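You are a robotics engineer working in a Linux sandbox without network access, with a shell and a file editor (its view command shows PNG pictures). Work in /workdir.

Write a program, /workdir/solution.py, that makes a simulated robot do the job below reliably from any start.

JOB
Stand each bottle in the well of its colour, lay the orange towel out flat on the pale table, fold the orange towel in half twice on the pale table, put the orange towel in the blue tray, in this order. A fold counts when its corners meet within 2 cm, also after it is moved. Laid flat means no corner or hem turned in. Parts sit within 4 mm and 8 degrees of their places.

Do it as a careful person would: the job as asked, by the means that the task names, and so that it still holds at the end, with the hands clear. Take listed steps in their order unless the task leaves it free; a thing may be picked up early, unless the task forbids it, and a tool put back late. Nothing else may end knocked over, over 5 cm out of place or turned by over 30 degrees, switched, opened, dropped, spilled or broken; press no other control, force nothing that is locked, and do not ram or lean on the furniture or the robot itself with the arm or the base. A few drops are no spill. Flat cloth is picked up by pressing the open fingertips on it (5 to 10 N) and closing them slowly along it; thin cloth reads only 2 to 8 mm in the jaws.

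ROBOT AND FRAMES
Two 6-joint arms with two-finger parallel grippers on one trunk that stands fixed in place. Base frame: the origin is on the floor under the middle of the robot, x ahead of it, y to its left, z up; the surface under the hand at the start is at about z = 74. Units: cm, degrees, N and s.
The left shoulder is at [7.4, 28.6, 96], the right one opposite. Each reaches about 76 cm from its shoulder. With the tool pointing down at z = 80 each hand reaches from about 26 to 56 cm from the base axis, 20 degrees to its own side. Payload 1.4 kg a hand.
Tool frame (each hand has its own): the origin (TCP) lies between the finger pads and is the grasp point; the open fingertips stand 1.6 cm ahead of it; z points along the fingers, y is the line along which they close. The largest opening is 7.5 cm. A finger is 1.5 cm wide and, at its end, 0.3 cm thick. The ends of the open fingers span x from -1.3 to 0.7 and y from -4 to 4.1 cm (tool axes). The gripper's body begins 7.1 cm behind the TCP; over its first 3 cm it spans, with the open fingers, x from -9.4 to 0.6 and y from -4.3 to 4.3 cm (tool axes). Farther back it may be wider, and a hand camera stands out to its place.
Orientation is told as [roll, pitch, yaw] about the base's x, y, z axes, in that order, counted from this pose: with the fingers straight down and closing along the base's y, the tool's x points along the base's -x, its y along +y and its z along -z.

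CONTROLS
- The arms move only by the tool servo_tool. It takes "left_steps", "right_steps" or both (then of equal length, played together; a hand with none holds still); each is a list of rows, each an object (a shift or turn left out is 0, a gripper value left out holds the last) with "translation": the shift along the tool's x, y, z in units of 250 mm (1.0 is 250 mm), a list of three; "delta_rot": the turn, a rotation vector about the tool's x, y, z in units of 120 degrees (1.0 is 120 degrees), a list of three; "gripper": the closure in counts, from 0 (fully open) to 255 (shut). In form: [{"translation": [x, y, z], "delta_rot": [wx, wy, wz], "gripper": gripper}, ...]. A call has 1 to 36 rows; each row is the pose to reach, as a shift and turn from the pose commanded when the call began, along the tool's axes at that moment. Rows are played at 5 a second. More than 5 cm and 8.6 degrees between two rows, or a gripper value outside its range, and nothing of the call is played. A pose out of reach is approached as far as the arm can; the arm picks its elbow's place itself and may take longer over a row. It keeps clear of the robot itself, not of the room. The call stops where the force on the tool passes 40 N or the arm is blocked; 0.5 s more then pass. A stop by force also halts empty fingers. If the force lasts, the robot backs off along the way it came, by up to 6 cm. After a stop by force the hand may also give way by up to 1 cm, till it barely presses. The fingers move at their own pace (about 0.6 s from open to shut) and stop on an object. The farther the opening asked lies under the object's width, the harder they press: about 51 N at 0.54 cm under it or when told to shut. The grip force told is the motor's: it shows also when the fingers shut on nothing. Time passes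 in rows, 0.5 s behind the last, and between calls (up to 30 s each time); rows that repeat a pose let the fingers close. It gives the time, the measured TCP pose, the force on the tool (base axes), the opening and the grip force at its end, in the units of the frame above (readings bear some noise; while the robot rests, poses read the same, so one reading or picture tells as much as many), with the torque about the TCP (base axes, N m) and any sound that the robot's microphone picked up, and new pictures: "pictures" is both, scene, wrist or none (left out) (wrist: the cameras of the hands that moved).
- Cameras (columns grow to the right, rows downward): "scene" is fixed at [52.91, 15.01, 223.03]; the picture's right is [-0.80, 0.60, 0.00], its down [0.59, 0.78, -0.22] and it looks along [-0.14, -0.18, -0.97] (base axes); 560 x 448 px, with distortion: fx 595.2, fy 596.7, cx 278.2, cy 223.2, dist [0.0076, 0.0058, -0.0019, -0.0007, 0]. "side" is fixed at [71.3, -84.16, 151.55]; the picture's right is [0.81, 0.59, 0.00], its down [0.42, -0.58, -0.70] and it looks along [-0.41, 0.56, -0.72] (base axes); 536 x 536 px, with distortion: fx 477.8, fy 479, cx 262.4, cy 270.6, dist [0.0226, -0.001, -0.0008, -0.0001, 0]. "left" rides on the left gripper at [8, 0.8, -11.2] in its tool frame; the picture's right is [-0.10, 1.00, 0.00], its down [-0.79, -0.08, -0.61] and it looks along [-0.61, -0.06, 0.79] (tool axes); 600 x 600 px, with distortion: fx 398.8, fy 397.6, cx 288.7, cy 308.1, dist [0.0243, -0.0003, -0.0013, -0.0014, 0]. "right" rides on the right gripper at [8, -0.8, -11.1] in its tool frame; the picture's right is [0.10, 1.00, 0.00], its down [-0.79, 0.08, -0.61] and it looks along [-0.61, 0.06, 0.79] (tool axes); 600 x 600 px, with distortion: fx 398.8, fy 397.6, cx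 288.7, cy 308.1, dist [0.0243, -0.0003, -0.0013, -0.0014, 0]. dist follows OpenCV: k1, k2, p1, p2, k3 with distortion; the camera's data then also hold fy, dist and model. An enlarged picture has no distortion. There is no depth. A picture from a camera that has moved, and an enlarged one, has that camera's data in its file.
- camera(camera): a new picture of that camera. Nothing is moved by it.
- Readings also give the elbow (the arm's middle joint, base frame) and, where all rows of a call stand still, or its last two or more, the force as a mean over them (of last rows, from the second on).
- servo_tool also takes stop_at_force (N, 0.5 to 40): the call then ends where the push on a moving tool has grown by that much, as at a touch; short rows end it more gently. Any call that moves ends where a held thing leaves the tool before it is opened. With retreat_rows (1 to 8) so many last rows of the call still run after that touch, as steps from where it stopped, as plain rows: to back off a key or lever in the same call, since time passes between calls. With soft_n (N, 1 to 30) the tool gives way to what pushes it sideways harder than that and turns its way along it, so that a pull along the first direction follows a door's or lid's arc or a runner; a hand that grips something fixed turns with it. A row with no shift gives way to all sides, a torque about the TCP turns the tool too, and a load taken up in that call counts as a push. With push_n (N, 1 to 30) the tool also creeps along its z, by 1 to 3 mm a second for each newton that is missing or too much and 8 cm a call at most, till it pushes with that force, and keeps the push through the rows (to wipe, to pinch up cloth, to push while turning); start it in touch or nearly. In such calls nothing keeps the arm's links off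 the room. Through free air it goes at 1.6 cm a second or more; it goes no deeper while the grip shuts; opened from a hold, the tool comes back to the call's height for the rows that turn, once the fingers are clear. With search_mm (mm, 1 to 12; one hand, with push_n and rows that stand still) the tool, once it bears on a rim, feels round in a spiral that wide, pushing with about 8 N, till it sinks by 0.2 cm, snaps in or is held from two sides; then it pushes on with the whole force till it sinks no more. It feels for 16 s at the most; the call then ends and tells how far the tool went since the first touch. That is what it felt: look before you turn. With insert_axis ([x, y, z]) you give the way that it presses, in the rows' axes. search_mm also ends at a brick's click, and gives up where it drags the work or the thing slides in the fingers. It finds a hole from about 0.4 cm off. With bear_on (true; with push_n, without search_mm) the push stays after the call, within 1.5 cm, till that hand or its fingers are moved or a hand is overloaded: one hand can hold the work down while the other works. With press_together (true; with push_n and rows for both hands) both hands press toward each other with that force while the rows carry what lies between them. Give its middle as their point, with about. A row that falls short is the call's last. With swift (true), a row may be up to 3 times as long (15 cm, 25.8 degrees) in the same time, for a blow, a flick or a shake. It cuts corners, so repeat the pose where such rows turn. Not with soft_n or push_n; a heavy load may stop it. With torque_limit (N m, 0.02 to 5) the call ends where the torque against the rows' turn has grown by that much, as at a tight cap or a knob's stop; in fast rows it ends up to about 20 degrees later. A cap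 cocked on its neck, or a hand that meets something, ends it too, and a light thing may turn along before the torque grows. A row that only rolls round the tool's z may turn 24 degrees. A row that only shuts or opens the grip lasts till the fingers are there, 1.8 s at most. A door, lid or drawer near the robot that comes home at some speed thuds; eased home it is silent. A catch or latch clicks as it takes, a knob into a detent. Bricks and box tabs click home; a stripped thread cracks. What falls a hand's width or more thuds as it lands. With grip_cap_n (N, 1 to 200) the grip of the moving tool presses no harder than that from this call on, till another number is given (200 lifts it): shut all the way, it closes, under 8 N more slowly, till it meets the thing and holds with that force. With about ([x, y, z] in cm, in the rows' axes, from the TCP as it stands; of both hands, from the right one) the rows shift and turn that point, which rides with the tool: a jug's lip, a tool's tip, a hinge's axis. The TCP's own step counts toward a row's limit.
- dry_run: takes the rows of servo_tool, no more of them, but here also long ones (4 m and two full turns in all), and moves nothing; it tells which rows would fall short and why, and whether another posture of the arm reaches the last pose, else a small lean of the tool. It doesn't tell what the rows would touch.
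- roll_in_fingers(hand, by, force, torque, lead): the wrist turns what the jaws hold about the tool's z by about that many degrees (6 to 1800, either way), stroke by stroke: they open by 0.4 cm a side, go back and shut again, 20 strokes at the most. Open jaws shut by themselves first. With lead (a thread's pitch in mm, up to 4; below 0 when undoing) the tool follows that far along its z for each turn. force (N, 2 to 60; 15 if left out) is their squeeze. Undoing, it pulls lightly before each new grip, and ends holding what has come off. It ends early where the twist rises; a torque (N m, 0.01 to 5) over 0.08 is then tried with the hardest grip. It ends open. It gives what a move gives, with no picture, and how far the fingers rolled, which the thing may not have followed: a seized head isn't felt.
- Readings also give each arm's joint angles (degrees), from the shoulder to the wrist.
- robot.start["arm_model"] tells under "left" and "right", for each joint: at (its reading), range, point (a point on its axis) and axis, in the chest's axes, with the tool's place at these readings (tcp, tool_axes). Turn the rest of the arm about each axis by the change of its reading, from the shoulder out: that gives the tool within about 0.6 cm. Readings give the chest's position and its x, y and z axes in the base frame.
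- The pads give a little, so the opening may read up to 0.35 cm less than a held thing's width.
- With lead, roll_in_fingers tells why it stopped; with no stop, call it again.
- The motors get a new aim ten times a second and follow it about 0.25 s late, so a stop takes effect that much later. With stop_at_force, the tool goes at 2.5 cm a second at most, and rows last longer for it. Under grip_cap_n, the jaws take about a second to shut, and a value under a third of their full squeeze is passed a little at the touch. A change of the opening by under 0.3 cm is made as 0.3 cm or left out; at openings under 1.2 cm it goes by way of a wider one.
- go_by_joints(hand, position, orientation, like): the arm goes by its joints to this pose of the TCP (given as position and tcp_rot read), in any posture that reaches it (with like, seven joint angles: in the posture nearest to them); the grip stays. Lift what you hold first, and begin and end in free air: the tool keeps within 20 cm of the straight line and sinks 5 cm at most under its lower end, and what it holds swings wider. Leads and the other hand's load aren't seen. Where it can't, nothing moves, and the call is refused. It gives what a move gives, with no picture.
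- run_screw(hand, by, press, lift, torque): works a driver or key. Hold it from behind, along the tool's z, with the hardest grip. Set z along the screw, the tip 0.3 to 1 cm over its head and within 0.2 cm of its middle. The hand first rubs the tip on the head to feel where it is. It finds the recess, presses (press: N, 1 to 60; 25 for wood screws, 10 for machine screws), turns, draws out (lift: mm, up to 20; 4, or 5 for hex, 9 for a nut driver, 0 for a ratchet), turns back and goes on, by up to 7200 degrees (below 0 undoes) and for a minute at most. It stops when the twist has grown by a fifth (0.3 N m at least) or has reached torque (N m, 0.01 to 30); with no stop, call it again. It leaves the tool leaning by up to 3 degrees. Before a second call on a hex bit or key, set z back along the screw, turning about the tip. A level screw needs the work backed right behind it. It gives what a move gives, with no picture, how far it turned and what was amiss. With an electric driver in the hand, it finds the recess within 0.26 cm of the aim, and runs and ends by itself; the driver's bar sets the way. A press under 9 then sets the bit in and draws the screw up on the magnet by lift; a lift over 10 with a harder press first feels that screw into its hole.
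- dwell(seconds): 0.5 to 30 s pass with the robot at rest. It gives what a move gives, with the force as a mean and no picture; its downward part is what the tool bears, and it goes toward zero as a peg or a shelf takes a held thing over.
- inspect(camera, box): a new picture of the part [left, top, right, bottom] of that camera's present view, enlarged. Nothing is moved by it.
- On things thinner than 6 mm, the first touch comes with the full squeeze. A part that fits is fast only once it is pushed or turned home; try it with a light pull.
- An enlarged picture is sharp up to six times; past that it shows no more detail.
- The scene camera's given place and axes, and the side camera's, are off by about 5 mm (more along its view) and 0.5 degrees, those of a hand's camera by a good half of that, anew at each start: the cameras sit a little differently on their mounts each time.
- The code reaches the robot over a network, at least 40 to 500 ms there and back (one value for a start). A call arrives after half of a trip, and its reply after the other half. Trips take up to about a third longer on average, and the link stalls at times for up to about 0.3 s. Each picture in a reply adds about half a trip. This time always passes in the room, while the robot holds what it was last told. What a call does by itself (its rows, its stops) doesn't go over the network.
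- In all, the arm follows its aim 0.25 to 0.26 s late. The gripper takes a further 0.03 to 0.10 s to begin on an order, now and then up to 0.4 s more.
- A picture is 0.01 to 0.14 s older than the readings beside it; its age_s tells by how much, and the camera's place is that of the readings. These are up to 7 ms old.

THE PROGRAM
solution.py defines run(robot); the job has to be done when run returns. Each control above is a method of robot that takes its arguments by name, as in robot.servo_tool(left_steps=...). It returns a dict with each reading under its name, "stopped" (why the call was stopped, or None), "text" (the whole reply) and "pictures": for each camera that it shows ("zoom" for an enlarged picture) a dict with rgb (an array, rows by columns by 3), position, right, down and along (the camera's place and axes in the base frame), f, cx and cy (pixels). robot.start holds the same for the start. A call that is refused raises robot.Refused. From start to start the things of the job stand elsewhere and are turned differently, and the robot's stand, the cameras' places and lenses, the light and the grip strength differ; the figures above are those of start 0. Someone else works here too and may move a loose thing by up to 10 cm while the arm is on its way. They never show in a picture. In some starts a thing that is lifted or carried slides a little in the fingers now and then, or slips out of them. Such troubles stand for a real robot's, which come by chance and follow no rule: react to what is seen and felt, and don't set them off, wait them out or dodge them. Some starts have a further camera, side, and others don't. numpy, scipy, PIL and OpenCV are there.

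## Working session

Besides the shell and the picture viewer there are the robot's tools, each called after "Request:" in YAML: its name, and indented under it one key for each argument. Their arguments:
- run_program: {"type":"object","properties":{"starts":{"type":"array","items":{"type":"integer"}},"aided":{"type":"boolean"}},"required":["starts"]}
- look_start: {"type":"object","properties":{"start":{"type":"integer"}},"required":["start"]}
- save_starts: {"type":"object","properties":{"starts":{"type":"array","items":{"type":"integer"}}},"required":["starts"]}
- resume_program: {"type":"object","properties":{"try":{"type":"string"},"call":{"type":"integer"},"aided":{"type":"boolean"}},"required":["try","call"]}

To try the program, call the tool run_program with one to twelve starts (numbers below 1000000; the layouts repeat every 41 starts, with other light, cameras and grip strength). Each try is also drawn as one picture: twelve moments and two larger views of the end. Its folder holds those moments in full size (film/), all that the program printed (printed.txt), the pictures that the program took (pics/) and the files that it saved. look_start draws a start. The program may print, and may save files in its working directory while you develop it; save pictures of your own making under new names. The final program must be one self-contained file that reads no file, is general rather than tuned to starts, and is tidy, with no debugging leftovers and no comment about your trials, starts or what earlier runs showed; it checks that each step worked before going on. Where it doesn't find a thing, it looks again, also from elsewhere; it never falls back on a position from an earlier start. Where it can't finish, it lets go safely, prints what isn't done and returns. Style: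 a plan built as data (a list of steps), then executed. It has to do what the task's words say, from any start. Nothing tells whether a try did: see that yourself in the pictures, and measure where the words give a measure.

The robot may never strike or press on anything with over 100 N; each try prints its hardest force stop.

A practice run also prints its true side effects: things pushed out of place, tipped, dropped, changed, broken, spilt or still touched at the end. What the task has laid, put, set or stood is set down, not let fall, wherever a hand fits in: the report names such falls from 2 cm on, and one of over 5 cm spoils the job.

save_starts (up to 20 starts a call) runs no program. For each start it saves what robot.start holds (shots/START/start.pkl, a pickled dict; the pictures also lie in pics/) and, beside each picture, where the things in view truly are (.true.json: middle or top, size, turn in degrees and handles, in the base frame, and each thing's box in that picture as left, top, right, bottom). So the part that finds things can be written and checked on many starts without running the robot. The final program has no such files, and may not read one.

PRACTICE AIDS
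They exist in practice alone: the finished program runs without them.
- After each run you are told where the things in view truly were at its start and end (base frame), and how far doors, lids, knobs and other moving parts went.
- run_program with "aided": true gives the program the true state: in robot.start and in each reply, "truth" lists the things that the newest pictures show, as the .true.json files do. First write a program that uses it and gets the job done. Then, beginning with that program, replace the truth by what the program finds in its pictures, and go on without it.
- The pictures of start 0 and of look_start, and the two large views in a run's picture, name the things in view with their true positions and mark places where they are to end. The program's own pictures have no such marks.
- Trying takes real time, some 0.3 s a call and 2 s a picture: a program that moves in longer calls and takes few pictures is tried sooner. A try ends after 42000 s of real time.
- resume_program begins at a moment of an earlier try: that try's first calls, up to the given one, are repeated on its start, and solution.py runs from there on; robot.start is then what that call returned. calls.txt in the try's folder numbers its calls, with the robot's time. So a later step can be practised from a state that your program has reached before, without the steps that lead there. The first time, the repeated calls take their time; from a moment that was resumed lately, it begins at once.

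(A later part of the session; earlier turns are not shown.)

```bash
cd /workdir && cat src/p2_reach.py; sed -n '/^class Room/,$p' src/p4_see.py; cat dev/w1.py dev/w.sh
```

```text
# ---------------------------------------------------------------- reaching past things

Box = namedtuple("Box", "pose half rounding")


def ball(centre, radius):
    return Box(Pose(centre, np.eye(3)), np.zeros(3), radius)


def box_distance(box, points):
    over = np.abs(local(box.pose, points)) - box.half
    return norm(np.maximum(over, 0)) + np.minimum(over.max(-1), 0) - box.rounding


# The plate that bears the arms, and the mast between them.
OWN_BODY = [Box(Pose(np.array([0.0, 0.0, 82.5]), np.eye(3)), np.array([16.7, 60.0, 3.7]), 0.0),
            Box(Pose(np.array([-6.0, 0.0, 125.0]), np.eye(3)), np.array([4.0, 3.0, 40.0]), 2.0)]
ARM_RADIUS = 4.6
# Distance from the fingertip, and the finger's breadth and thickness there.
FINGER_SHAPE = [(0.15, 1.5, 0.3), (1, 1.9, 0.45), (2, 2.4, 0.7), (3, 3.5, 1), (4, 4.8, 1.4),
                (5.5, 7, 2.2)]
# Balls (x, y, z, radius) for the gripper's body, its motor, the wrist and the camera.
HAND_BULK = ([(x, y, -7.4, 1.5) for x in (-0.8, -4.4, -8) for y in (-3.1, 0, 3.1)]
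             + [(-4.4, 0, -11.5, 3.3), (*WRIST, 3.5), (4, 0, -11.5, 1.5), (8.9, 0, -12.3, 2.3)])
# A few large balls for the room that the hands leave each other.
HAND_ROOM = [(0, 0, -1, 3.5), (-4.8, 0, -7.5, 8.3), (*WRIST, 4), (8.9, 0, -12.3, 4.2)]


def hand_balls(opening=None):
    """Balls that stand for a hand; without an opening, for shut fingers and only coarsely."""
    if opening is None:
        return [(0, 0, 0.6, 1), (-1, 0, -3, 2.2)] + HAND_BULK
    return [(0.7 - thick / 2 - share * (broad - thick), side * (opening + thick) / 2,
             FINGERTIP[2] - back, thick / 2) for back, broad, thick in FINGER_SHAPE
            for share in (0, 0.5, 1) for side in (-1, 1)] + HAND_BULK


def arm_balls(hand, poses, balls):
    """Centres and radii of a hand's balls in these poses, and of seven more for the forearm."""
    balls = np.array(balls, float)
    elbow, end, motor, _ = skeleton(hand, inverse(hand, poses))
    centres = poses.p[..., None, :] + balls[:, :3] @ np.swapaxes(poses.R, -1, -2)
    return (np.concatenate([centres, motor[..., None, :], np.linspace(end, elbow, 6, axis=-2)], -2),
            np.r_[balls[:, 3], [3.8] * 7])


def clearance(hand, poses, obstacles, opening=None, other=None):
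    """For each pose, the least gap to the table, the obstacles, the robot and the other hand."""
    centres, radii = arm_balls(hand, poses, hand_balls(opening))
    gaps = [box_distance(box, centres) - radii for box in OWN_BODY + obstacles]
    gaps.append((centres[..., 2] - TABLE_Z - radii)[..., -7 - len(HAND_BULK):])
    near = centres[..., :-7, :] - shoulder(hand)
    for link in (centres[..., -1:, :] - shoulder(hand), -10 * UP):
        share = np.clip((near * link).sum(-1) / (link * link).sum(-1), 0, 1)
        gaps.append(norm(near - share[..., None] * link) - ARM_RADIUS - radii[:-7])
    if other is not None:
        centres, radii = arm_balls(hand, poses, HAND_ROOM)
        others, sizes = arm_balls(opposite(hand), other, HAND_ROOM)
        gaps.append((norm(centres[..., None, :] - others) - sizes).min(-1) - radii)
    return np.min([gap.min(-1) for gap in gaps], axis=0)


def opposite(hand):
    return "right" if hand == "left" else "left"


def tightness(gap):
    return np.where(gap > 0.15, 5 * np.clip(1 - gap / 2.5, 0, 1) ** 2, np.inf)


def awkwardness(rig, hand, poses, obstacles, opening=None, other=None):
    """A cost for each pose that rises near obstacles and the joints' ends, to infinity."""
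    slack = rig.arms[hand].slack(poses)
    cost = np.where(slack > 1.5, 4 * np.clip(1 - slack / 14, 0, 1) ** 2, np.inf)
    fit = np.isfinite(cost)
    if fit.any():
        cost[fit] += tightness(clearance(hand, chosen(poses, fit), obstacles, opening, other))
    return cost


def swing(hand, a, b, count=3):
    """Waypoints from pose a to pose b, with all joints turning evenly."""
    return [forward(hand, q)
            for q in np.linspace(inverse(hand, a), inverse(hand, b), count + 1)[1:]]


def route(rig, hand, goal, obstacles):
    """Four waypoints that take a raised hand to a raised goal, clear of the obstacles."""
    arm = rig.arms[hand]
    straight = arm.between(arm.aim, goal, [0.25, 0.5, 0.75, 1])
    ends = inverse(hand, stacked([arm.aim, goal]))
    ways = [swing(hand, arm.aim, goal, 4), [chosen(straight, k) for k in range(4)]]
    for facing in (ends[:, 0].mean(), -20 * HANDS[hand]):
        ahead = forward(hand, [facing, 12, 96, 62, 0, ends[:, 5].mean()])
        ways.append(swing(hand, arm.aim, ahead, 2) + swing(hand, ahead, goal, 2))

    def risk(way):
        poses = stacked([pose for a, b in zip([arm.aim] + way, way) for pose in swing(hand, a, b)])
        room = np.minimum(clearance(hand, poses, obstacles, arm.opening),
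                          3 + poses.p[:, 2] - min(arm.aim.p[2], goal.p[2]))
        return round(np.sum(np.maximum(1.5 - room, 0) ** 3))

    return min(ways, key=risk)


def approach(rig, goals, obstacles, **options):
    """Take raised hands to raised goals: together, or else one after the other."""
    def ways(hands):
        return {hand: route(rig, hand, goals[hand], obstacles) for hand in hands}

    stopped = rig.move(ways(goals), **options)
    if stopped == OUT_OF_REACH and len(goals) > 1:
        for hand in (*goals, *goals):
            stopped = rig.move(ways([hand]), **options)
    if stopped or any(norm(rig.arms[hand].pose.p - goals[hand].p) > 2 for hand in goals):
        raise Trouble(stopped or "the arms are in each other's way")


def descend(rig, hand, goal, tolerance):
    """Ease a hand straight down to its goal."""
    above = rig.arms[hand].pose.p[2] - goal.p[2]
    if above > 2:
        rig.go(hand, *(shifted(goal, z * UP) for z in (0.6 * above, 1.2, 0)))
    rig.settle(hand, goal, tolerance)


def raise_hands(rig, obstacles, hands=tuple(HANDS)):
    """Draw low hands up to the height at which they pass over everything."""
    ways = {}
    for hand in hands:
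        arm = rig.arms[hand]
        rise = TRAVEL_Z - placed(arm.aim, FINGERTIP)[2]
        if rise > 1:
            shift = at_height(combinations((-6, -3, 0, 3, 6), (-6, -3, 0, 3, 6)).T, rise)
            turns = np.tile(arm.aim.R, (len(shift), 1, 1))
            cost = norm(shift[:, :2]) + sum(np.minimum(awkwardness(
                rig, hand, Pose(arm.aim.p + share * shift, turns), obstacles, arm.opening), 30)
                for share in (0.3, 0.6, 1))
            ways[hand] = [shifted(arm.aim, shift[cost.argmin()])]
    if ways and rig.move(ways):
        for hand, way in ways.items():
            rig.move({hand: way})


# Joint angles that hold an arm over the robot's own plate, or folded back behind it.
RESTING = {
    "left": [(-60, -3, 103, 70, 0, 0), (-85, -3, 103, 70, 0, 0), (-10, -55, 135, -60, 0, 0)],
    "right": [(-50, -3, 103, 70, 0, 0), (-90, -3, 103, 70, 0, 0), (-115, -3, 103, 70, 0, 0)],
}


def make_way(rig, hand, obstacles):
    """Rest a raised hand on its own side, unless it is there already."""
    if HANDS[hand] * rig.arms[hand].pose.p[1] < 25:
        rest = max(RESTING[hand], key=lambda q: -abs(q[0] - 40 * HANDS[hand]))
        approach(rig, {hand: forward(hand, rest)}, obstacles)


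def hidden_by(hand, pose, eye, points):
    """Which points an arm in this pose hides from the eye."""
    centres, radii = arm_balls(hand, pose, hand_balls())
    centres = np.vstack([centres, np.linspace(centres[-1], shoulder(hand), 6)]) - eye
    widths = np.arcsin(np.minimum((np.r_[radii, [ARM_RADIUS] * 6] + 1.5) / norm(centres), 1))
    return (unit(points - eye) @ unit(centres).T > np.cos(widths)).any(-1)


def behind_arms(rig, points):
    return np.any([hidden_by(hand, arm.pose, rig.scene.pose.p, points)
                   for hand, arm in rig.arms.items()], axis=0)


def clear_view(rig, points, obstacles, hands=tuple(HANDS)):
    """Rest those arms that hide any of these points from the scene camera; they must be raised."""
    ways = {}
    for hand in hands:
        now = inverse(hand, rig.arms[hand].aim)
        best = min([now] + RESTING[hand], key=lambda q: 1e-4 * np.abs(now - q).max()
                   + hidden_by(hand, forward(hand, q), rig.scene.pose.p, points).mean())
        if best is not now:
            ways[hand] = route(rig, hand, forward(hand, best), obstacles)
    if ways:
        rig.travel(ways)


class Room:
    """Where the rigid things were last seen."""

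    def __init__(self):
        self.wall = self.board = self.tray = self.holder = self.held = self.towel = None
        self.tray_shift, self.misses, self.shaken = 0.0, 0, False
        self.bottles = {}
        self.cloth = np.zeros((0, 3))

    def off_towel(self, points):
        return np.min(norm(points[:, None] - self.cloth), axis=1, initial=99)

    def ground(self, point):
        on_board = np.all(abs(local(self.board, point))[..., :2] < BOARD_SIZE[:2] / 2 + 0.7, -1)
        return np.where(on_board, BOARD_Z, TABLE_Z)

    def over_well(self, colour, height, facing=0):
        pose, wells = self.holder
        return Pose(placed(pose, wells[colour] + height * UP), pose.R @ turn("z", facing))

    def seated(self, colour):
        bottle = self.bottles.get(colour)
        return bool(bottle and norm(bottle.p - self.over_well(colour, -WELL_DEPTH).p) < 0.7)

    def obstacles(self, but=()):
        boxes = {colour: Box(Pose(placed(bottle, 4 * UP), bottle.R), 2.8 * UP, BOTTLE_RADIUS)
                 for colour, bottle in self.bottles.items()}
        if self.wall:
            boxes["wall"] = slab(shifted(self.wall, [0, 5, -10]), np.array([200, 10, 200]))
        if self.holder:
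            boxes["holder"] = slab(shifted(self.holder.pose, -HOLDER_SIZE[2] * UP), HOLDER_SIZE)
        if self.board:
            boxes["board"] = slab(self.board, BOARD_SIZE)
        if self.tray:
            boxes["tray"] = slab(self.tray, TRAY_SIZE, 0.5)
        return [box for name, box in boxes.items() if name not in but]


# offline: towel motions with ideal perception
import sys,time,os; sys.path.insert(0,'/workdir/dev');os.chdir('/tmp')
from b1 import *
from v import views
def sheet(pose,l,w):
    r=placed(pose,rectangle(l,w));P=np.vstack([np.linspace(a,b,int(norm(a-b)*4),endpoint=False) for a,b in zip(r,np.roll(r,-1,0))]);return Outline(P,np.ones(len(P),bool))
v=[v for v in views('006_start7') if v.n==26][0];heap=find_towel(v,lambda P:P[:,0]<0)
S={}
sol.VERBOSE=os.environ.get("V")
sol.survey_towel=lambda rig,room,h=0:(raise_hands(rig,room.obstacles()),clear_view(rig,WORK_AREA.points(),room.obstacles()))
sol.confirm_towel=lambda *a:0;sol.survey_tray=lambda *a:0
sol.find_far_edge=lambda o,near,w:Pose(placed(near,[44 if w==TOWEL_WIDTH else 30,0,0]),near.R)
sol.find_crease=lambda *a:None;sol.find_towel=lambda *a:room.towel
_carry=sol.carry
sol.carry=lambda *a,**k:None if 'stop_at_force' in k and S['two'] else _carry(*a,**k)
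Rig.look=lambda s,p:None
sol.PICS=False
for s in map(int,sys.argv[1:]) if sys.argv[1:] else range(30):
    room=true_room(s);room.bottles={c:room.over_well(c,-WELL_DEPTH) for c in COLOURS};F=Fake(s);rig=Rig(F)
    room.tray=frame(room.tray.p,(bearing(room.tray.R[:,0])+90)%180-90);out=[];t0=time.time()
    def do(n,f):
        try: sol.survey_towel(rig,room);f()
        except Trouble as e: out.append((n,str(e)))
    by=0 if spare_room(room)>3.6 else next((by for by in (3, 4.5, 6, 7.5, 9) if spare_room(room, by) > 4.3), 10)
    if by: do('push',lambda:push_tray(rig,room,by));room.tray=shifted(room.tray,-by*room.tray.R[:,1])
    gap,lane=plan_lane(room.obstacles())
    room.towel=heap._replace(points=heap.points-heap.points.mean(0)+at_height(common.truth(s)['orange towel']['centre'],74))
    def tips():
        y=take_tips(rig,room,lane)
        if len(y)<2: out.append('one tip')
        shake_out(rig,room,lane,y)
    S['two']=1;do('shake',tips)
    room.towel=sheet(Pose(placed(lane,[24,0,0]),lane.R),32,29.3)
    S['two']=0;do('shake1',lambda:flatten_towel(rig,room))
    room.shaken=True;do('draw',lambda:flatten_towel(rig,room))
    room.towel=sheet(Pose(placed(lane,[21.6,0,0]),lane.R),44.8,29.8);do('fold1',lambda:fold_towel(rig,room,1))
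    room.towel=sheet(Pose(placed(lane,[20,-1,0]),lane.R),22.2,29.8);do('turn',lambda:turn_towel(rig,room))
    R=lane.R@turn('z',5)
    room.towel=sheet(Pose(placed(lane,[18.5,-0.5,0]),R),29.8,22.2);do('fold2',lambda:fold_towel(rig,room,2))
    room.towel=sheet(Pose(placed(lane,[26,0,0]),R),14.8,22.2);F.hold=1;do('put',lambda:put_in_tray(rig,room))
    if by: do('back',lambda:push_tray(rig,room,-by))
    print(s,by,'gap %.1f'%gap,lane.p[:2],bearing(lane.R[:,0]).round(),out,'%.0fs sim %.0fs cpu'%(F.t,time.time()-t0),flush=True)
#!/bin/bash
export OMP_NUM_THREADS=1 OPENBLAS_NUM_THREADS=1; cd /workdir
(python3 dev/w1.py $(seq 0 14) > /tmp/a.txt 2>&1 & python3 dev/w1.py $(seq 15 29) > /tmp/b.txt 2>&1; wait); cat /tmp/a.txt /tmp/b.txt | awk '/!!/{n++; if(n<=2)print; next}{if(n||$0!~/\[\]/)print;n=0}' | cut -c1-200
```

```bash
cd /workdir
grep -n "def slab" -A6 src/p4_see.py; grep -n "def joined" -A12 src/p*.py | head -30; cat dev/ed.py; python3 - <<'E'
import sys; sys.path.insert(0,'dev')
from ed import *
sub('p7_cloth','''        R = attitude(pinch.inward + flip + off, lean, -np.sign(flip) * pinch.tilt)
''','''        R = (attitude(pinch.inward + flip + off, 0, -np.sign(flip) * pinch.tilt)
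             @ turn_by(np.outer(lean, [0, -1, 0])))
''')
fn('p8_towel','put_in_tray','''def tray_walls(tray):
    length, width, height = TRAY_SIZE
    return [slab(shifted(tray, tray.R @ [x * length / 2, y * width / 2, 0]),
                 np.array([abs(y) * length, abs(x) * width, height]) + 0.2)
            for x, y in ((1, 0), (-1, 0), (0, 1), (0, -1))]


def put_in_tray(rig, room, TILT=48, INSET=3.8, TABLE=False, TOP=75):
    """Take the folded towel like a book by its spine, tip it up, and lower it into the tray likewise."""
    hand, obstacles = "right", room.obstacles()
    spine = edge_between(*fit_sheet(room.towel).corners[:2])
    pinch = Pinch(placed(spine, [INSET, -0.5, 7*np.sin(np.radians(TILT))+0.3]), bearing(spine.R[:, 0]), 7.0, TILT)

    def place():
        if TABLE: return spine
        return Pose(placed(room.tray, [0, 6.6, 0.4]), room.tray.R @ turn("z", -90))

    then = joined(shifted(place(), 3 * UP), inverted(spine))
    cost, poses = plan_pinches(rig, {hand: pinch}, obstacles, 4, {hand: then})
    dbg("put", cost, yaw_of(poses[hand].R), poses[hand].R[:, 2])  #dbg
    if np.isinf(cost):
        raise Trouble("the folded towel is out of reach")
    hover(rig, poses, obstacles, pinch.opening)
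    confirm_towel(rig, hand, spine.p + 2 * UP)
    pinch_cloth(rig, {hand: pinch}, poses)
    dbg_hold(rig, True)  #dbg

    def tipped(line, angle, lift=0.0, ahead=0.0):
        hinge = Pose(placed(line, [14.6 + ahead, -0.5, lift]), line.R @ turn("y", angle))
        return {hand: Pose(placed(hinge, [INSET-14.9, 0, 0.6]), hinge.R @ spine.R.T @ poses[hand].R)}, 15

    carry(rig, [tipped(spine, 30), tipped(spine, 55), tipped(spine, TOP), tipped(spine, TOP, 7)],
          obstacles, speed=8)
    dbg_hold(rig, True)  #dbg
    survey_tray(rig, room)
    obstacles = room.obstacles(but=["tray"]) + tray_walls(room.tray)
    carry(rig, [tipped(place(), TOP, 7), tipped(place(), TOP, 2)], obstacles, speed=10, rest=2)
    dbg_side(rig, 18)  #dbg
    carry(rig, [tipped(place(), angle, 0.3) for angle in (TOP, 55, 40)], obstacles, speed=5)
    dbg_side(rig, 18)  #dbg
    carry(rig, [tipped(place(), angle, 0.3) for angle in (20, 3)], obstacles, speed=5)
    dbg_hold(rig, True)  #dbg
    slip_out(rig, hand, place())
    dbg_side(rig, 18)  #dbg
    survey_towel(rig, room, 4 * LAYER)


def slip_out(rig, hand, spine):
    """Lift the upper finger off a spine, and draw the lower one out as the hand rights itself."""
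    aim = rig.arms[hand].aim
    upper = np.r_[0, np.sign(aim.R[2, 1]), 0]
    lower = placed(aim, FINGERTIP - upper * rig.arms[hand].opening / 2)
    widths, backs, way = [1.8, 2.6, 3.4, 3.4, 3.4], [0, 0, 0, 2, 4.2], []
    for width, back in zip(widths, backs):
        R = turn_by(7 * back * spine.R[:, 1]) @ aim.R
        way.append(tip_pose(lower - back * spine.R[:, 0] + R @ upper * width / 2, R))
    rig.move({hand: way + [shifted(way[-1], 4 * UP)]}, opening=widths, speed=5)
''')
E
python3 dev/build.py tt && dev/w.sh
```

```text
245:def slab(pose, size, rounding=0.0):
246-    return Box(shifted(pose, size[2] / 2 * UP), size / 2 - rounding, rounding)
247-
248-
249-class Room:
250-    """Where the rigid things were last seen."""
251-
src/p5_bottles.py:12:def joined(a, b):
src/p5_bottles.py-13-    """Pose b, given in the frame of pose a, in the base frame."""
src/p5_bottles.py-14-    return Pose(a.p + (a.R @ b.p[..., None])[..., 0], a.R @ b.R)
src/p5_bottles.py-15-
src/p5_bottles.py-16-
src/p5_bottles.py-17-def inverted(pose):
src/p5_bottles.py-18-    return Pose(-pose.p @ pose.R, pose.R.T)
src/p5_bottles.py-19-
src/p5_bottles.py-20-
src/p5_bottles.py-21-def grip_at(height, R):
src/p5_bottles.py-22-    return Pose(height * UP - R @ PAD, R)
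src/p5_bottles.py-23-
src/p5_bottles.py-24-
import re
def sub(f,a,b):
    p='/workdir/src/'+f+'.py';s=open(p).read();assert s.count(a)==1,(f,a,s.count(a));open(p,'w').write(s.replace(a,b))
def fn(f,name,new):
    p='/workdir/src/'+f+'.py';s=open(p).read();m=re.search(r'^def %s\(.*?\n\n\n'%name,s,re.S|re.M);assert m,name
    open(p,'w').write(s[:m.start()]+(new.strip('\n')+'\n\n\n' if new else '')+s[m.end():])
2301 lines
```

```bash
cd /workdir && head -5 /tmp/a.txt; V=1 python3 dev/w1.py 25 | grep -A22 "put" | cut -c1-200 | grep -v mv; cat > src/t19.py <<'E'
PICS=True
def run(robot):
    rig=resumed_rig(robot);room=Room();tries=Counter()
    survey_bench(rig,room);survey_towel(rig,room,4*LAYER)
    put_in_tray(rig,room)
E
python3 dev/build.py res t19
```

```text
0 0 gap 4.0 [ 23.8 -11. ] 4.0 [] 245s sim 7s cpu
1 0 gap 5.9 [ 23.  -14.5] 0.0 [] 243s sim 6s cpu
2 0 gap 4.5 [ 23.8 -13. ] -4.0 [] 236s sim 7s cpu
3 0 gap 4.1 [ 23.8 -16.5] -4.0 [] 240s sim 6s cpu
4 0 gap 5.8 [ 23. -12.] 0.0 [] 252s sim 6s cpu
put 0.0007134153385883073 95.0 [ 0.74  0.06 -0.67]
  carry [('r', array([46.94, -8.68, 80.07]), array([0., 0., 0.]))] 0.33847888152599676
  carry [('r', array([50.36, -8.38, 83.44]), array([  0., -15.,  -0.]))] 1.1615671783229709
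  carry [('r', array([53.93, -8.07, 84.88]), array([ 15., -30., -15.]))] 6.833004050931455
  carry [('r', array([53.93, -8.07, 91.88]), array([ 30., -30., -15.]))] 9.027125505751442
  carry [('r', array([ 38.93, -50.35,  92.28]), array([  0., -15.,   0.]))] 1.8043392229313018
  carry [('r', array([ 38.93, -50.35,  87.28]), array([  0., -15.,   0.]))] 1.013005678006194
  carry [('r', array([ 38.93, -50.35,  85.58]), array([  0., -15.,   0.]))] 1.0011850473245194
  carry [('r', array([ 39.73, -46.86,  84.14]), array([0., 0., 0.]))] 0.09420050128622212
  carry [('r', array([ 40.24, -44.67,  82.29]), array([0., 0., 0.]))] 0.03728612915667547
  carry [('r', array([ 40.71, -42.62,  79.06]), array([0., 0., 0.]))] 0.05129034958427998
  carry [('r', array([ 40.9 , -41.81,  75.88]), array([15., -0.,  0.]))] 1.0060238429109096
25 0 gap 5.9 [23. -8.] 0.0 [] 241s sim 6s cpu
2313 lines
```

Request:
resume_program:
  try: "040_start25"
  call: 136
  aided: true

```text
start 25: the program ran to its end; ended at 263 s after 35 calls; force stops 0; side effects: none; picture: runs/042_start25/film.png
truly, at the start (base frame, cm): white bottle holder middle [39.8, 26.2, 76.3], turned -88.0 degrees; green treatment bottle middle [30.5, 34.9, 78.9], turned -8.0 degrees; blue treatment bottle middle [21.0, 14.1, 75.4], turned -83.0 degrees; yellow treatment bottle middle [32.0, 15.0, 78.9], turned -72.0 degrees; purple treatment bottle middle [20.4, 27.3, 75.4], turned 93.0 degrees; red treatment bottle middle [30.0, 25.8, 78.9], turned 69.0 degrees; orange towel middle [33.2, -14.8, 76.2], its own corners [[42.5, -13.6, 74.3], [34.8, -4.2, 74.3], [26.6, -3.5, 77.4], [23.4, -24.1, 74.5]], 30% lying open; pale table top [50.0, -24.2, 74.0], turned 90.0 degrees; towel tray top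 [40.7, -44.9, 74.4], turned -103.0 degrees; small project board middle [34.8, 26.1, 74.4], turned -88.0 degrees; blue tray middle [40.7, -44.9, 75.7], turned -103.0 degrees
truly, at the end (base frame, cm): white bottle holder middle [39.8, 26.2, 76.3], turned -88.0 degrees; green treatment bottle middle [30.5, 34.9, 78.9], turned -8.0 degrees; blue treatment bottle middle [21.0, 14.1, 75.4], turned -83.0 degrees; yellow treatment bottle middle [29.9, 18.3, 76.4], turned -147.0 degrees; purple treatment bottle middle [20.4, 27.3, 75.4], turned 93.0 degrees; red treatment bottle middle [30.0, 25.8, 78.9], turned 69.0 degrees; orange towel middle [40.7, -44.3, 76.7], its own corners [[32.1, -49.9, 75.5], [33.1, -48.4, 74.8], [32.3, -45.7, 74.8], [29.9, -47.6, 77.5]], 21% lying open; pale table top [50.0, -24.2, 74.0], turned 90.0 degrees; towel tray top [40.7, -44.9, 74.4], turned -103.0 degrees; blue tray middle [40.7, -44.9, 75.7], turned -103.0 degrees; small project board middle [34.8, 26.1, 74.4], turned -88.0 degrees; folded teal t-shirt middle [32.9, -86.9, 76.9], turned -89.0 degrees
```

```bash
cd /workdir; python3 dev/s.py 042_start25 4 440 0 999; grep -vE "mv l" runs/042_start25/log.txt | cut -c1-220 | head -70
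```

```text
13
[6 0s] holder fit 1958 1958 0.11 [-0.1  -0.01 -0.    0.    0.05  0.05]
[6 0s] bottle red [np.float64(0.27), np.float64(2.07), np.float64(2.1)] [29.64 25.88 74.9 ] [0. 0. 1.]
[6 0s] bottle purple [np.float64(1.67), np.float64(0.07), np.float64(0.26)] [24.19 27.38 75.45] [-1.   -0.05  0.  ]
[6 0s] bottle yellow [np.float64(1.95), np.float64(0.03), np.float64(0.24)] [31.86 14.97 76.35] [-0.54  0.84  0.  ]
[6 0s] bottle blue [np.float64(1.6), np.float64(0.09), np.float64(0.25)] [24.79 14.51 75.45] [-0.99 -0.12  0.  ]
[6 0s] bottle green [np.float64(0.1), np.float64(1.86), np.float64(2.05)] [30.19 34.83 74.9 ] [0. 0. 1.]
[7 0s] tray 0.28 [ 40.88 -44.62  74.  ] 167.19
[8 0s] TOWEL area 347.57 at [49.4  -8.31] 6.63 sides [22.41 14.65 23.02 14.11] ragged 0.81 flaws [2.0, 0.4, 2.7, 0.9]
[8 0s]       TRUE [ 58.1 -19.3  75.6  57.  -18.4  75.   57.1 -18.8  74.3  56.2 -18.5  77.3] top 77.5 open 0.27 gaps03,12,01,23 [2.06 0.41 1.42 0.95]
[8 0s] put 0.0 95.72 [ 0.74  0.07 -0.67]
[9 229s]    mv r tip [43.54 -9.62 89.5 ] err [-0.21 -0.09  0.08] 0.73 F [-1.6 -0.9  0. ] w 7.01   
[10 230s]    mv r tip [43.64 -9.42 82.19] err [-0.12  0.1   0.3 ] 0.69 F [-1.  -0.1  1.9] w 7.01   
[12 232s]    mv r tip [43.6  -9.56 77.09] err [-0.16 -0.03  0.19] 0.64 F [-0.4 -0.2  0.5] w 7.01   
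[13 236s]    mv r tip [46.94 -9.17 75.25] err [0.77 0.27 0.89] 3.68 F [-4.2 -1.9  9.7] w 0.84 {'push_n': 6, 'insert_axis': [0.0, 0.7431448254773942, 0.6691306063588581]}  
[15 238s]    mv r tip [46.07 -9.51 77.26] err [-0.81 -0.35 -1.44] 0.26 F [ 1.4  0.6 -1.5] w 0.84   
[18 238s]       TRUE [ 58.7 -19.3  75.7  57.7 -18.6  75.   57.7 -19.   74.3  56.7 -18.4  77.3] top 79.3 open 0.25 gaps03,12,01,23 [2.19 0.4  1.22 1.17]
[18 238s]   carry [('r', array([47.58, -9.15, 80.07]), array([0., 0., 0.]))] 0.35
[18 238s]   carry [('r', array([51.  , -8.81, 83.44]), array([ -0., -15.,  -0.]))] 1.17
[18 238s]   carry [('r', array([54.56, -8.45, 84.88]), array([ 30., -30.,   0.]))] 8.08
[18 238s]   carry [('r', array([54.56, -8.45, 91.88]), array([ 30., -30., -15.]))] 9.85
[19 243s]    mv r tip [54.67 -8.48 91.66] err [ 0.11 -0.03 -0.22] 1.37 F [ 0.   0.4 -1.6] w 0.81   
[21 243s]       TRUE [ 54.8 -12.7  75.8  54.1 -12.4  76.3  51.3 -12.3  75.6  56.5 -13.3  78.8] top 95.9 open 0.11 gaps03,12,01,23 [1.8  2.8  0.76 5.3 ]
[22 243s] tray 2.54 [ 42.66 -45.83  74.  ] 53.96
[22 243s]   carry [('r', array([ 39.13, -50.07,  92.28]), array([  0., -15.,  -0.]))] 1.91
[22 243s]   carry [('r', array([ 39.13, -50.07,  87.28]), array([  0., -15.,  -0.]))] 1.01
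[23 250s]    mv r tip [ 39.19 -50.36  86.92] err [ 0.05 -0.29 -0.36] 1.59 F [ 0.  -0.2 -0.2] w 0.81   
[24 250s]       TRUE [ 35.2 -49.9  74.7  34.8 -48.4  74.6  33.  -46.7  74.7  34.  -51.4  74.9] top 90.3 open 0.15 gaps03,12,01,23 [1.92 2.48 1.55 4.81]
[24 250s]   carry [('r', array([ 39.13, -50.07,  85.58]), array([  0., -15.,  -0.]))] 1.0
[24 250s]   carry [('r', array([ 39.93, -46.58,  84.14]), array([0., 0., 0.]))] 0.09
[24 250s]   carry [('r', array([ 40.42, -44.4 ,  82.29]), array([0., 0., 0.]))] 0.04
[25 253s]    mv r tip [ 40.28 -43.89  82.43] err [-0.13  0.45  0.14] 2.26 F [ 3.1 -0.5  0.6] w 0.78   
[26 253s]       TRUE [ 34.2 -49.5  75.   34.2 -48.   74.7  32.6 -45.5  74.7  32.2 -50.4  76.3] top 85.4 open 0.16 gaps03,12,01,23 [2.19 2.97 1.5  4.92]
[26 253s]   carry [('r', array([ 40.89, -42.34,  79.06]), array([0., 0., 0.]))] 0.06
[26 253s]   carry [('r', array([ 41.07, -41.53,  75.88]), array([15., -0., -0.]))] 1.01
[27 255s]    mv r tip [ 40.98 -42.35  76.74] err [-0.08 -0.74  0.83] 3.16 F [ 0.1  1.6 11.1] w 0.78   
[29 255s]       TRUE [ 33.7 -49.   75.1  34.1 -47.5  74.7  32.9 -44.9  74.6  31.7 -49.7  76.6] top 80.4 open 0.18 gaps03,12,01,23 [2.12 2.86 1.55 4.95]
[30 259s]    mv r tip [ 41.7  -39.17  79.73] err [ 0.03  0.38 -0.93] 2.06 F [-0.4  0.  -1.1] w 3.38   
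[31 259s]       TRUE [ 32.1 -49.9  75.5  33.1 -48.4  74.8  32.3 -45.7  74.8  29.9 -47.6  77.5] top 80.0 open 0.21 gaps03,12,01,23 [3.18 2.82 1.8  3.06]
[32 260s]    mv r tip [ 41.66 -39.36  88.  ] err [-0.04 -0.19 -0.  ] 0.04 F [-0.3  0.3 -1.4] w 3.38   
[33 262s]    mv r tip [ 22.79 -50.04  98.  ] err [ 0.07 -0.12 -0.03] 0.14 F [ 1.7 -2.1  0.8] w 3.38   
[34 262s] tray 0.26 [ 40.85 -44.65  74.  ] 167.17
[35 262s] TOWEL area 249.59 at [ 40.34 -44.42] -20.06 sides [ 9.23 19.18 14.53 21.2 ] ragged 3.6 flaws [0.4, 16.0, 107.0, 12.1, 3.0, 1.9, 0.3]
[35 262s]       TRUE [ 32.1 -49.9  75.5  33.1 -48.4  74.8  32.3 -45.7  74.8  29.9 -47.6  77.5] top 80.0 open 0.21 gaps03,12,01,23 [3.18 2.82 1.8  3.06]
```

View /workdir/viz/a.jpg

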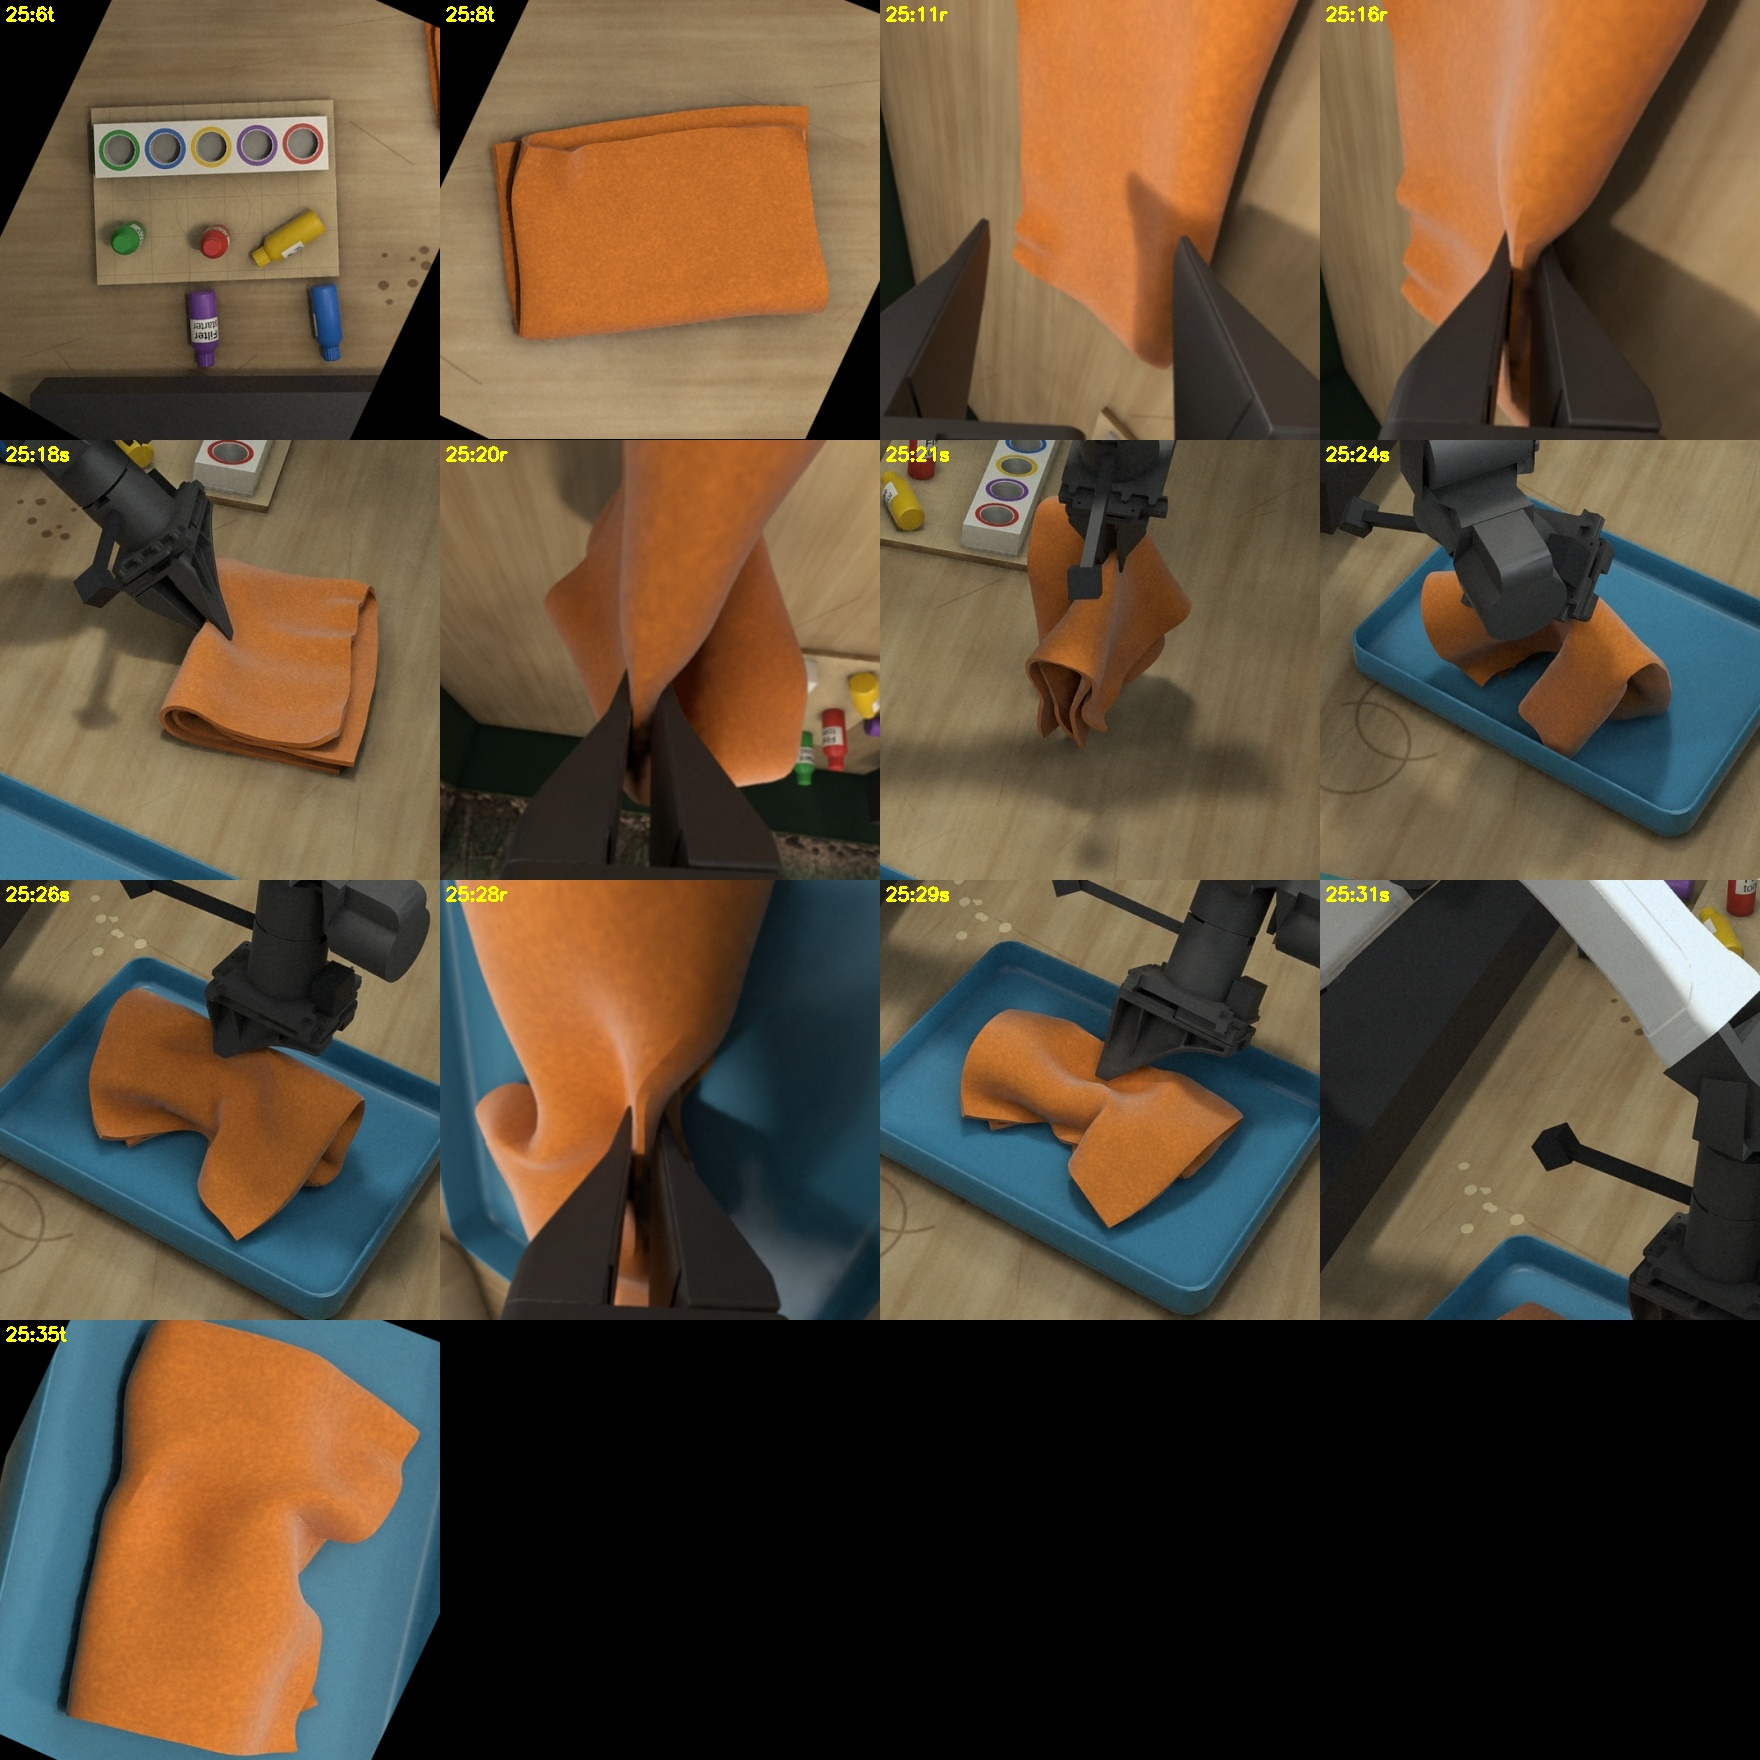

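```bash
cd /workdir
cat > src/t20.py <<'E'
PICS=True
def put_hems(rig, room, TILT=52, INSET=3.6, TOP=60):
    hand, obstacles = "right", room.obstacles()
    spine = edge_between(*fit_sheet(room.towel).corners[1:3])
    pinch = Pinch(placed(spine, [INSET, 0, 7.4*np.sin(np.radians(TILT))+0.3]), bearing(spine.R[:, 0]), 7.4, TILT)
    def place():
        return Pose(placed(room.tray, [-11.5, 0, 0.4]), room.tray.R)
    then = joined(shifted(place(), 3 * UP), inverted(spine))
    cost, poses = plan_pinches(rig, {hand: pinch}, obstacles, 4, {hand: then})
    dbg("put", cost, yaw_of(poses[hand].R), poses[hand].R[:, 2])
    hover(rig, poses, obstacles, pinch.opening)
    pinch_cloth(rig, {hand: pinch}, poses)
    dbg_hold(rig, True)
    def at(line, ahead, height, angle):
        return {hand: Pose(placed(line, [ahead, 0, height]), line.R @ turn("y", angle) @ spine.R.T @ poses[hand].R)}, 20
    carry(rig, [at(spine, 6, 10, 25), at(spine, 11, 18, 45), at(spine, 14, 27, 52)], obstacles, speed=9)
    dbg_hold(rig, True)
    obstacles = room.obstacles(but=["tray"]) + tray_walls(room.tray)
    carry(rig, [at(place(), 24, 27, 40), at(place(), 25, 22, 30)], obstacles, speed=10, rest=2)
    dbg_side(rig, 18)
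    carry(rig, [at(place(), 24.5, 19.5, 30), at(place(), 20, 17.3, 30), at(place(), 15, 14, 25)], obstacles, speed=5)
    dbg_side(rig, 18)
    carry(rig, [at(place(), 8, 7, 20), at(place(), 3.6, 1.8, 10)], obstacles, speed=6)
    dbg_hold(rig, True)
    slip_out(rig, hand, place())
    survey_towel(rig, room, 4 * LAYER)
def run(robot):
    rig=resumed_rig(robot);room=Room();tries=Counter()
    survey_bench(rig,room);survey_towel(rig,room,4*LAYER)
    put_hems(rig,room)
E
python3 dev/build.py res t20
```

```text
2338 lines
```

Request:
resume_program:
  try: "040_start25"
  call: 136
  aided: true

```text
start 25: the program ran to its end; ended at 263 s after 32 calls; force stops 0; side effects: none; picture: runs/043_start25/film.png
truly, at the start (base frame, cm): white bottle holder middle [39.8, 26.2, 76.3], turned -88.0 degrees; green treatment bottle middle [30.5, 34.9, 78.9], turned -8.0 degrees; blue treatment bottle middle [21.0, 14.1, 75.4], turned -83.0 degrees; yellow treatment bottle middle [32.0, 15.0, 78.9], turned -72.0 degrees; purple treatment bottle middle [20.4, 27.3, 75.4], turned 93.0 degrees; red treatment bottle middle [30.0, 25.8, 78.9], turned 69.0 degrees; orange towel middle [33.2, -14.8, 76.2], its own corners [[42.5, -13.6, 74.3], [34.8, -4.2, 74.3], [26.6, -3.5, 77.4], [23.4, -24.1, 74.5]], 30% lying open; pale table top [50.0, -24.2, 74.0], turned 90.0 degrees; towel tray top [40.7, -44.9, 74.4], turned -103.0 degrees; small project board middle [34.8, 26.1, 74.4], turned -88.0 degrees; blue tray middle [40.7, -44.9, 75.7], turned -103.0 degrees
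truly, at the end (base frame, cm): white bottle holder middle [39.8, 26.2, 76.3], turned -88.0 degrees; green treatment bottle middle [30.5, 34.9, 78.9], turned -8.0 degrees; blue treatment bottle middle [21.0, 14.1, 75.4], turned -83.0 degrees; yellow treatment bottle middle [29.9, 18.3, 76.4], turned -147.0 degrees; purple treatment bottle middle [20.4, 27.3, 75.4], turned 93.0 degrees; red treatment bottle middle [30.0, 25.8, 78.9], turned 69.0 degrees; orange towel middle [42.9, -43.5, 75.7], its own corners [[29.7, -48.9, 75.5], [30.7, -48.2, 74.8], [39.5, -47.2, 74.7], [30.3, -47.3, 76.9]], 29% lying open; pale table top [50.0, -24.2, 74.0], turned 90.0 degrees; towel tray top [40.7, -44.9, 74.4], turned -103.0 degrees; blue tray middle [40.7, -44.9, 75.7], turned -103.0 degrees; small project board middle [34.8, 26.1, 74.4], turned -88.0 degrees
```

```bash
cd /workdir; python3 dev/s.py 043_start25 5 370 8 999; grep -E "TRUE|TOWEL|put|carry|push_n" runs/043_start25/log.txt | cut -c1-200 | head -70
```

```text
10
[8 0s] TOWEL area 347.55 at [49.4  -8.31] 6.63 sides [22.4  14.65 23.02 14.11] ragged 0.81 flaws [2.0, 0.4, 2.7, 0.9]
[8 0s]       TRUE [ 58.1 -19.3  75.6  57.  -18.4  75.   57.1 -18.8  74.3  56.2 -18.5  77.3] top 77.5 open 0.27 gaps03,12,01,23 [2.06 0.41 1.42 0.95]
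[8 0s] put 30.06 2.82 [ 0.03  0.79 -0.61]
[12 235s]    mv r tip [ 50.21 -15.49  74.45] err [-0.19  0.47  0.05] 4.26 F [-3.8 -1.8  9.3] w 0.84 {'push_n': 6, 'insert_axis': [0.06435414790888742, -0.7880107536067219, 0.6122888173461012]}  
[17 237s]       TRUE [ 57.4 -18.3  77.9  56.3 -17.6  76.6  56.2 -18.2  75.1  55.6 -17.1  79.3] top 79.3 open 0.26 gaps03,12,01,23 [2.16 0.61 1.3  1.25]
[17 237s]   carry [('r', array([ 50.07, -13.62,  84.  ]), array([0., 0., 0.]))] 0.09
[17 237s]   carry [('r', array([49.57, -8.65, 92.  ]), array([15.,  0.,  0.]))] 0.61
[17 237s]   carry [('r', array([ 49.27,  -5.66, 101.  ]), array([ 15., -15.,   0.]))] 1.47
[20 242s]       TRUE [ 53.4  -9.3 103.6  53.1  -9.  101.9  47.1 -12.5  83.1  53.4  -5.  104.4] top 104.4 open 0.13 gaps03,12,01,23 [4.3  6.95 0.42 9.79]
[20 242s]   carry [('r', array([ 53.07, -47.41, 101.4 ]), array([ -0., -15.,  -0.]))] 1.01
[20 242s]   carry [('r', array([ 54.04, -47.63,  96.4 ]), array([0., 0., 0.]))] 0.0
[22 248s]       TRUE [ 51.4 -54.8  98.5  51.5 -53.9  97.1  49.5 -51.2  81.9  53.5 -53.5  99.7] top 99.7 open 0.12 gaps03,12,01,23 [2.47 3.36 0.91 4.61]
[22 248s]   carry [('r', array([ 53.55, -47.52,  93.9 ]), array([0., 0., 0.]))] 0.01
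[22 248s]   carry [('r', array([ 49.17, -46.52,  91.7 ]), array([0., 0., 0.]))] 0.04
[22 248s]   carry [('r', array([ 44.29, -45.4 ,  88.4 ]), array([0., 0., 0.]))] 0.08
[24 252s]       TRUE [ 41.7 -52.   89.7  41.9 -51.   88.3  42.6 -47.3  74.7  43.8 -50.7  90.9] top 90.9 open 0.19 gaps03,12,01,23 [2.47 3.77 1.02 3.61]
[24 252s]   carry [('r', array([ 37.47, -43.85,  81.4 ]), array([0., 0., 0.]))] 0.12
[24 252s]   carry [('r', array([ 33.18, -42.87,  76.2 ]), array([ 0., 15.,  0.]))] 0.58
[27 256s]       TRUE [ 30.6 -49.1  77.6  31.3 -48.3  76.3  39.5 -47.2  74.7  32.8 -48.2  79.2] top 79.2 open 0.28 gaps03,12,01,23 [2.38 8.27 1.06 6.77]
[32 262s] TOWEL area 359.71 at [ 43.03 -44.4 ] -18.41 sides [15.14 21.79 12.87 21.42] ragged 3.51 flaws [0.4, 0.6, 5.1, 3.7]
[32 262s]       TRUE [ 29.7 -48.9  75.5  30.7 -48.2  74.8  39.5 -47.2  74.7  30.3 -47.3  76.9] top 78.1 open 0.29 gaps03,12,01,23 [1.71 8.86 1.22 9.2 ]
```

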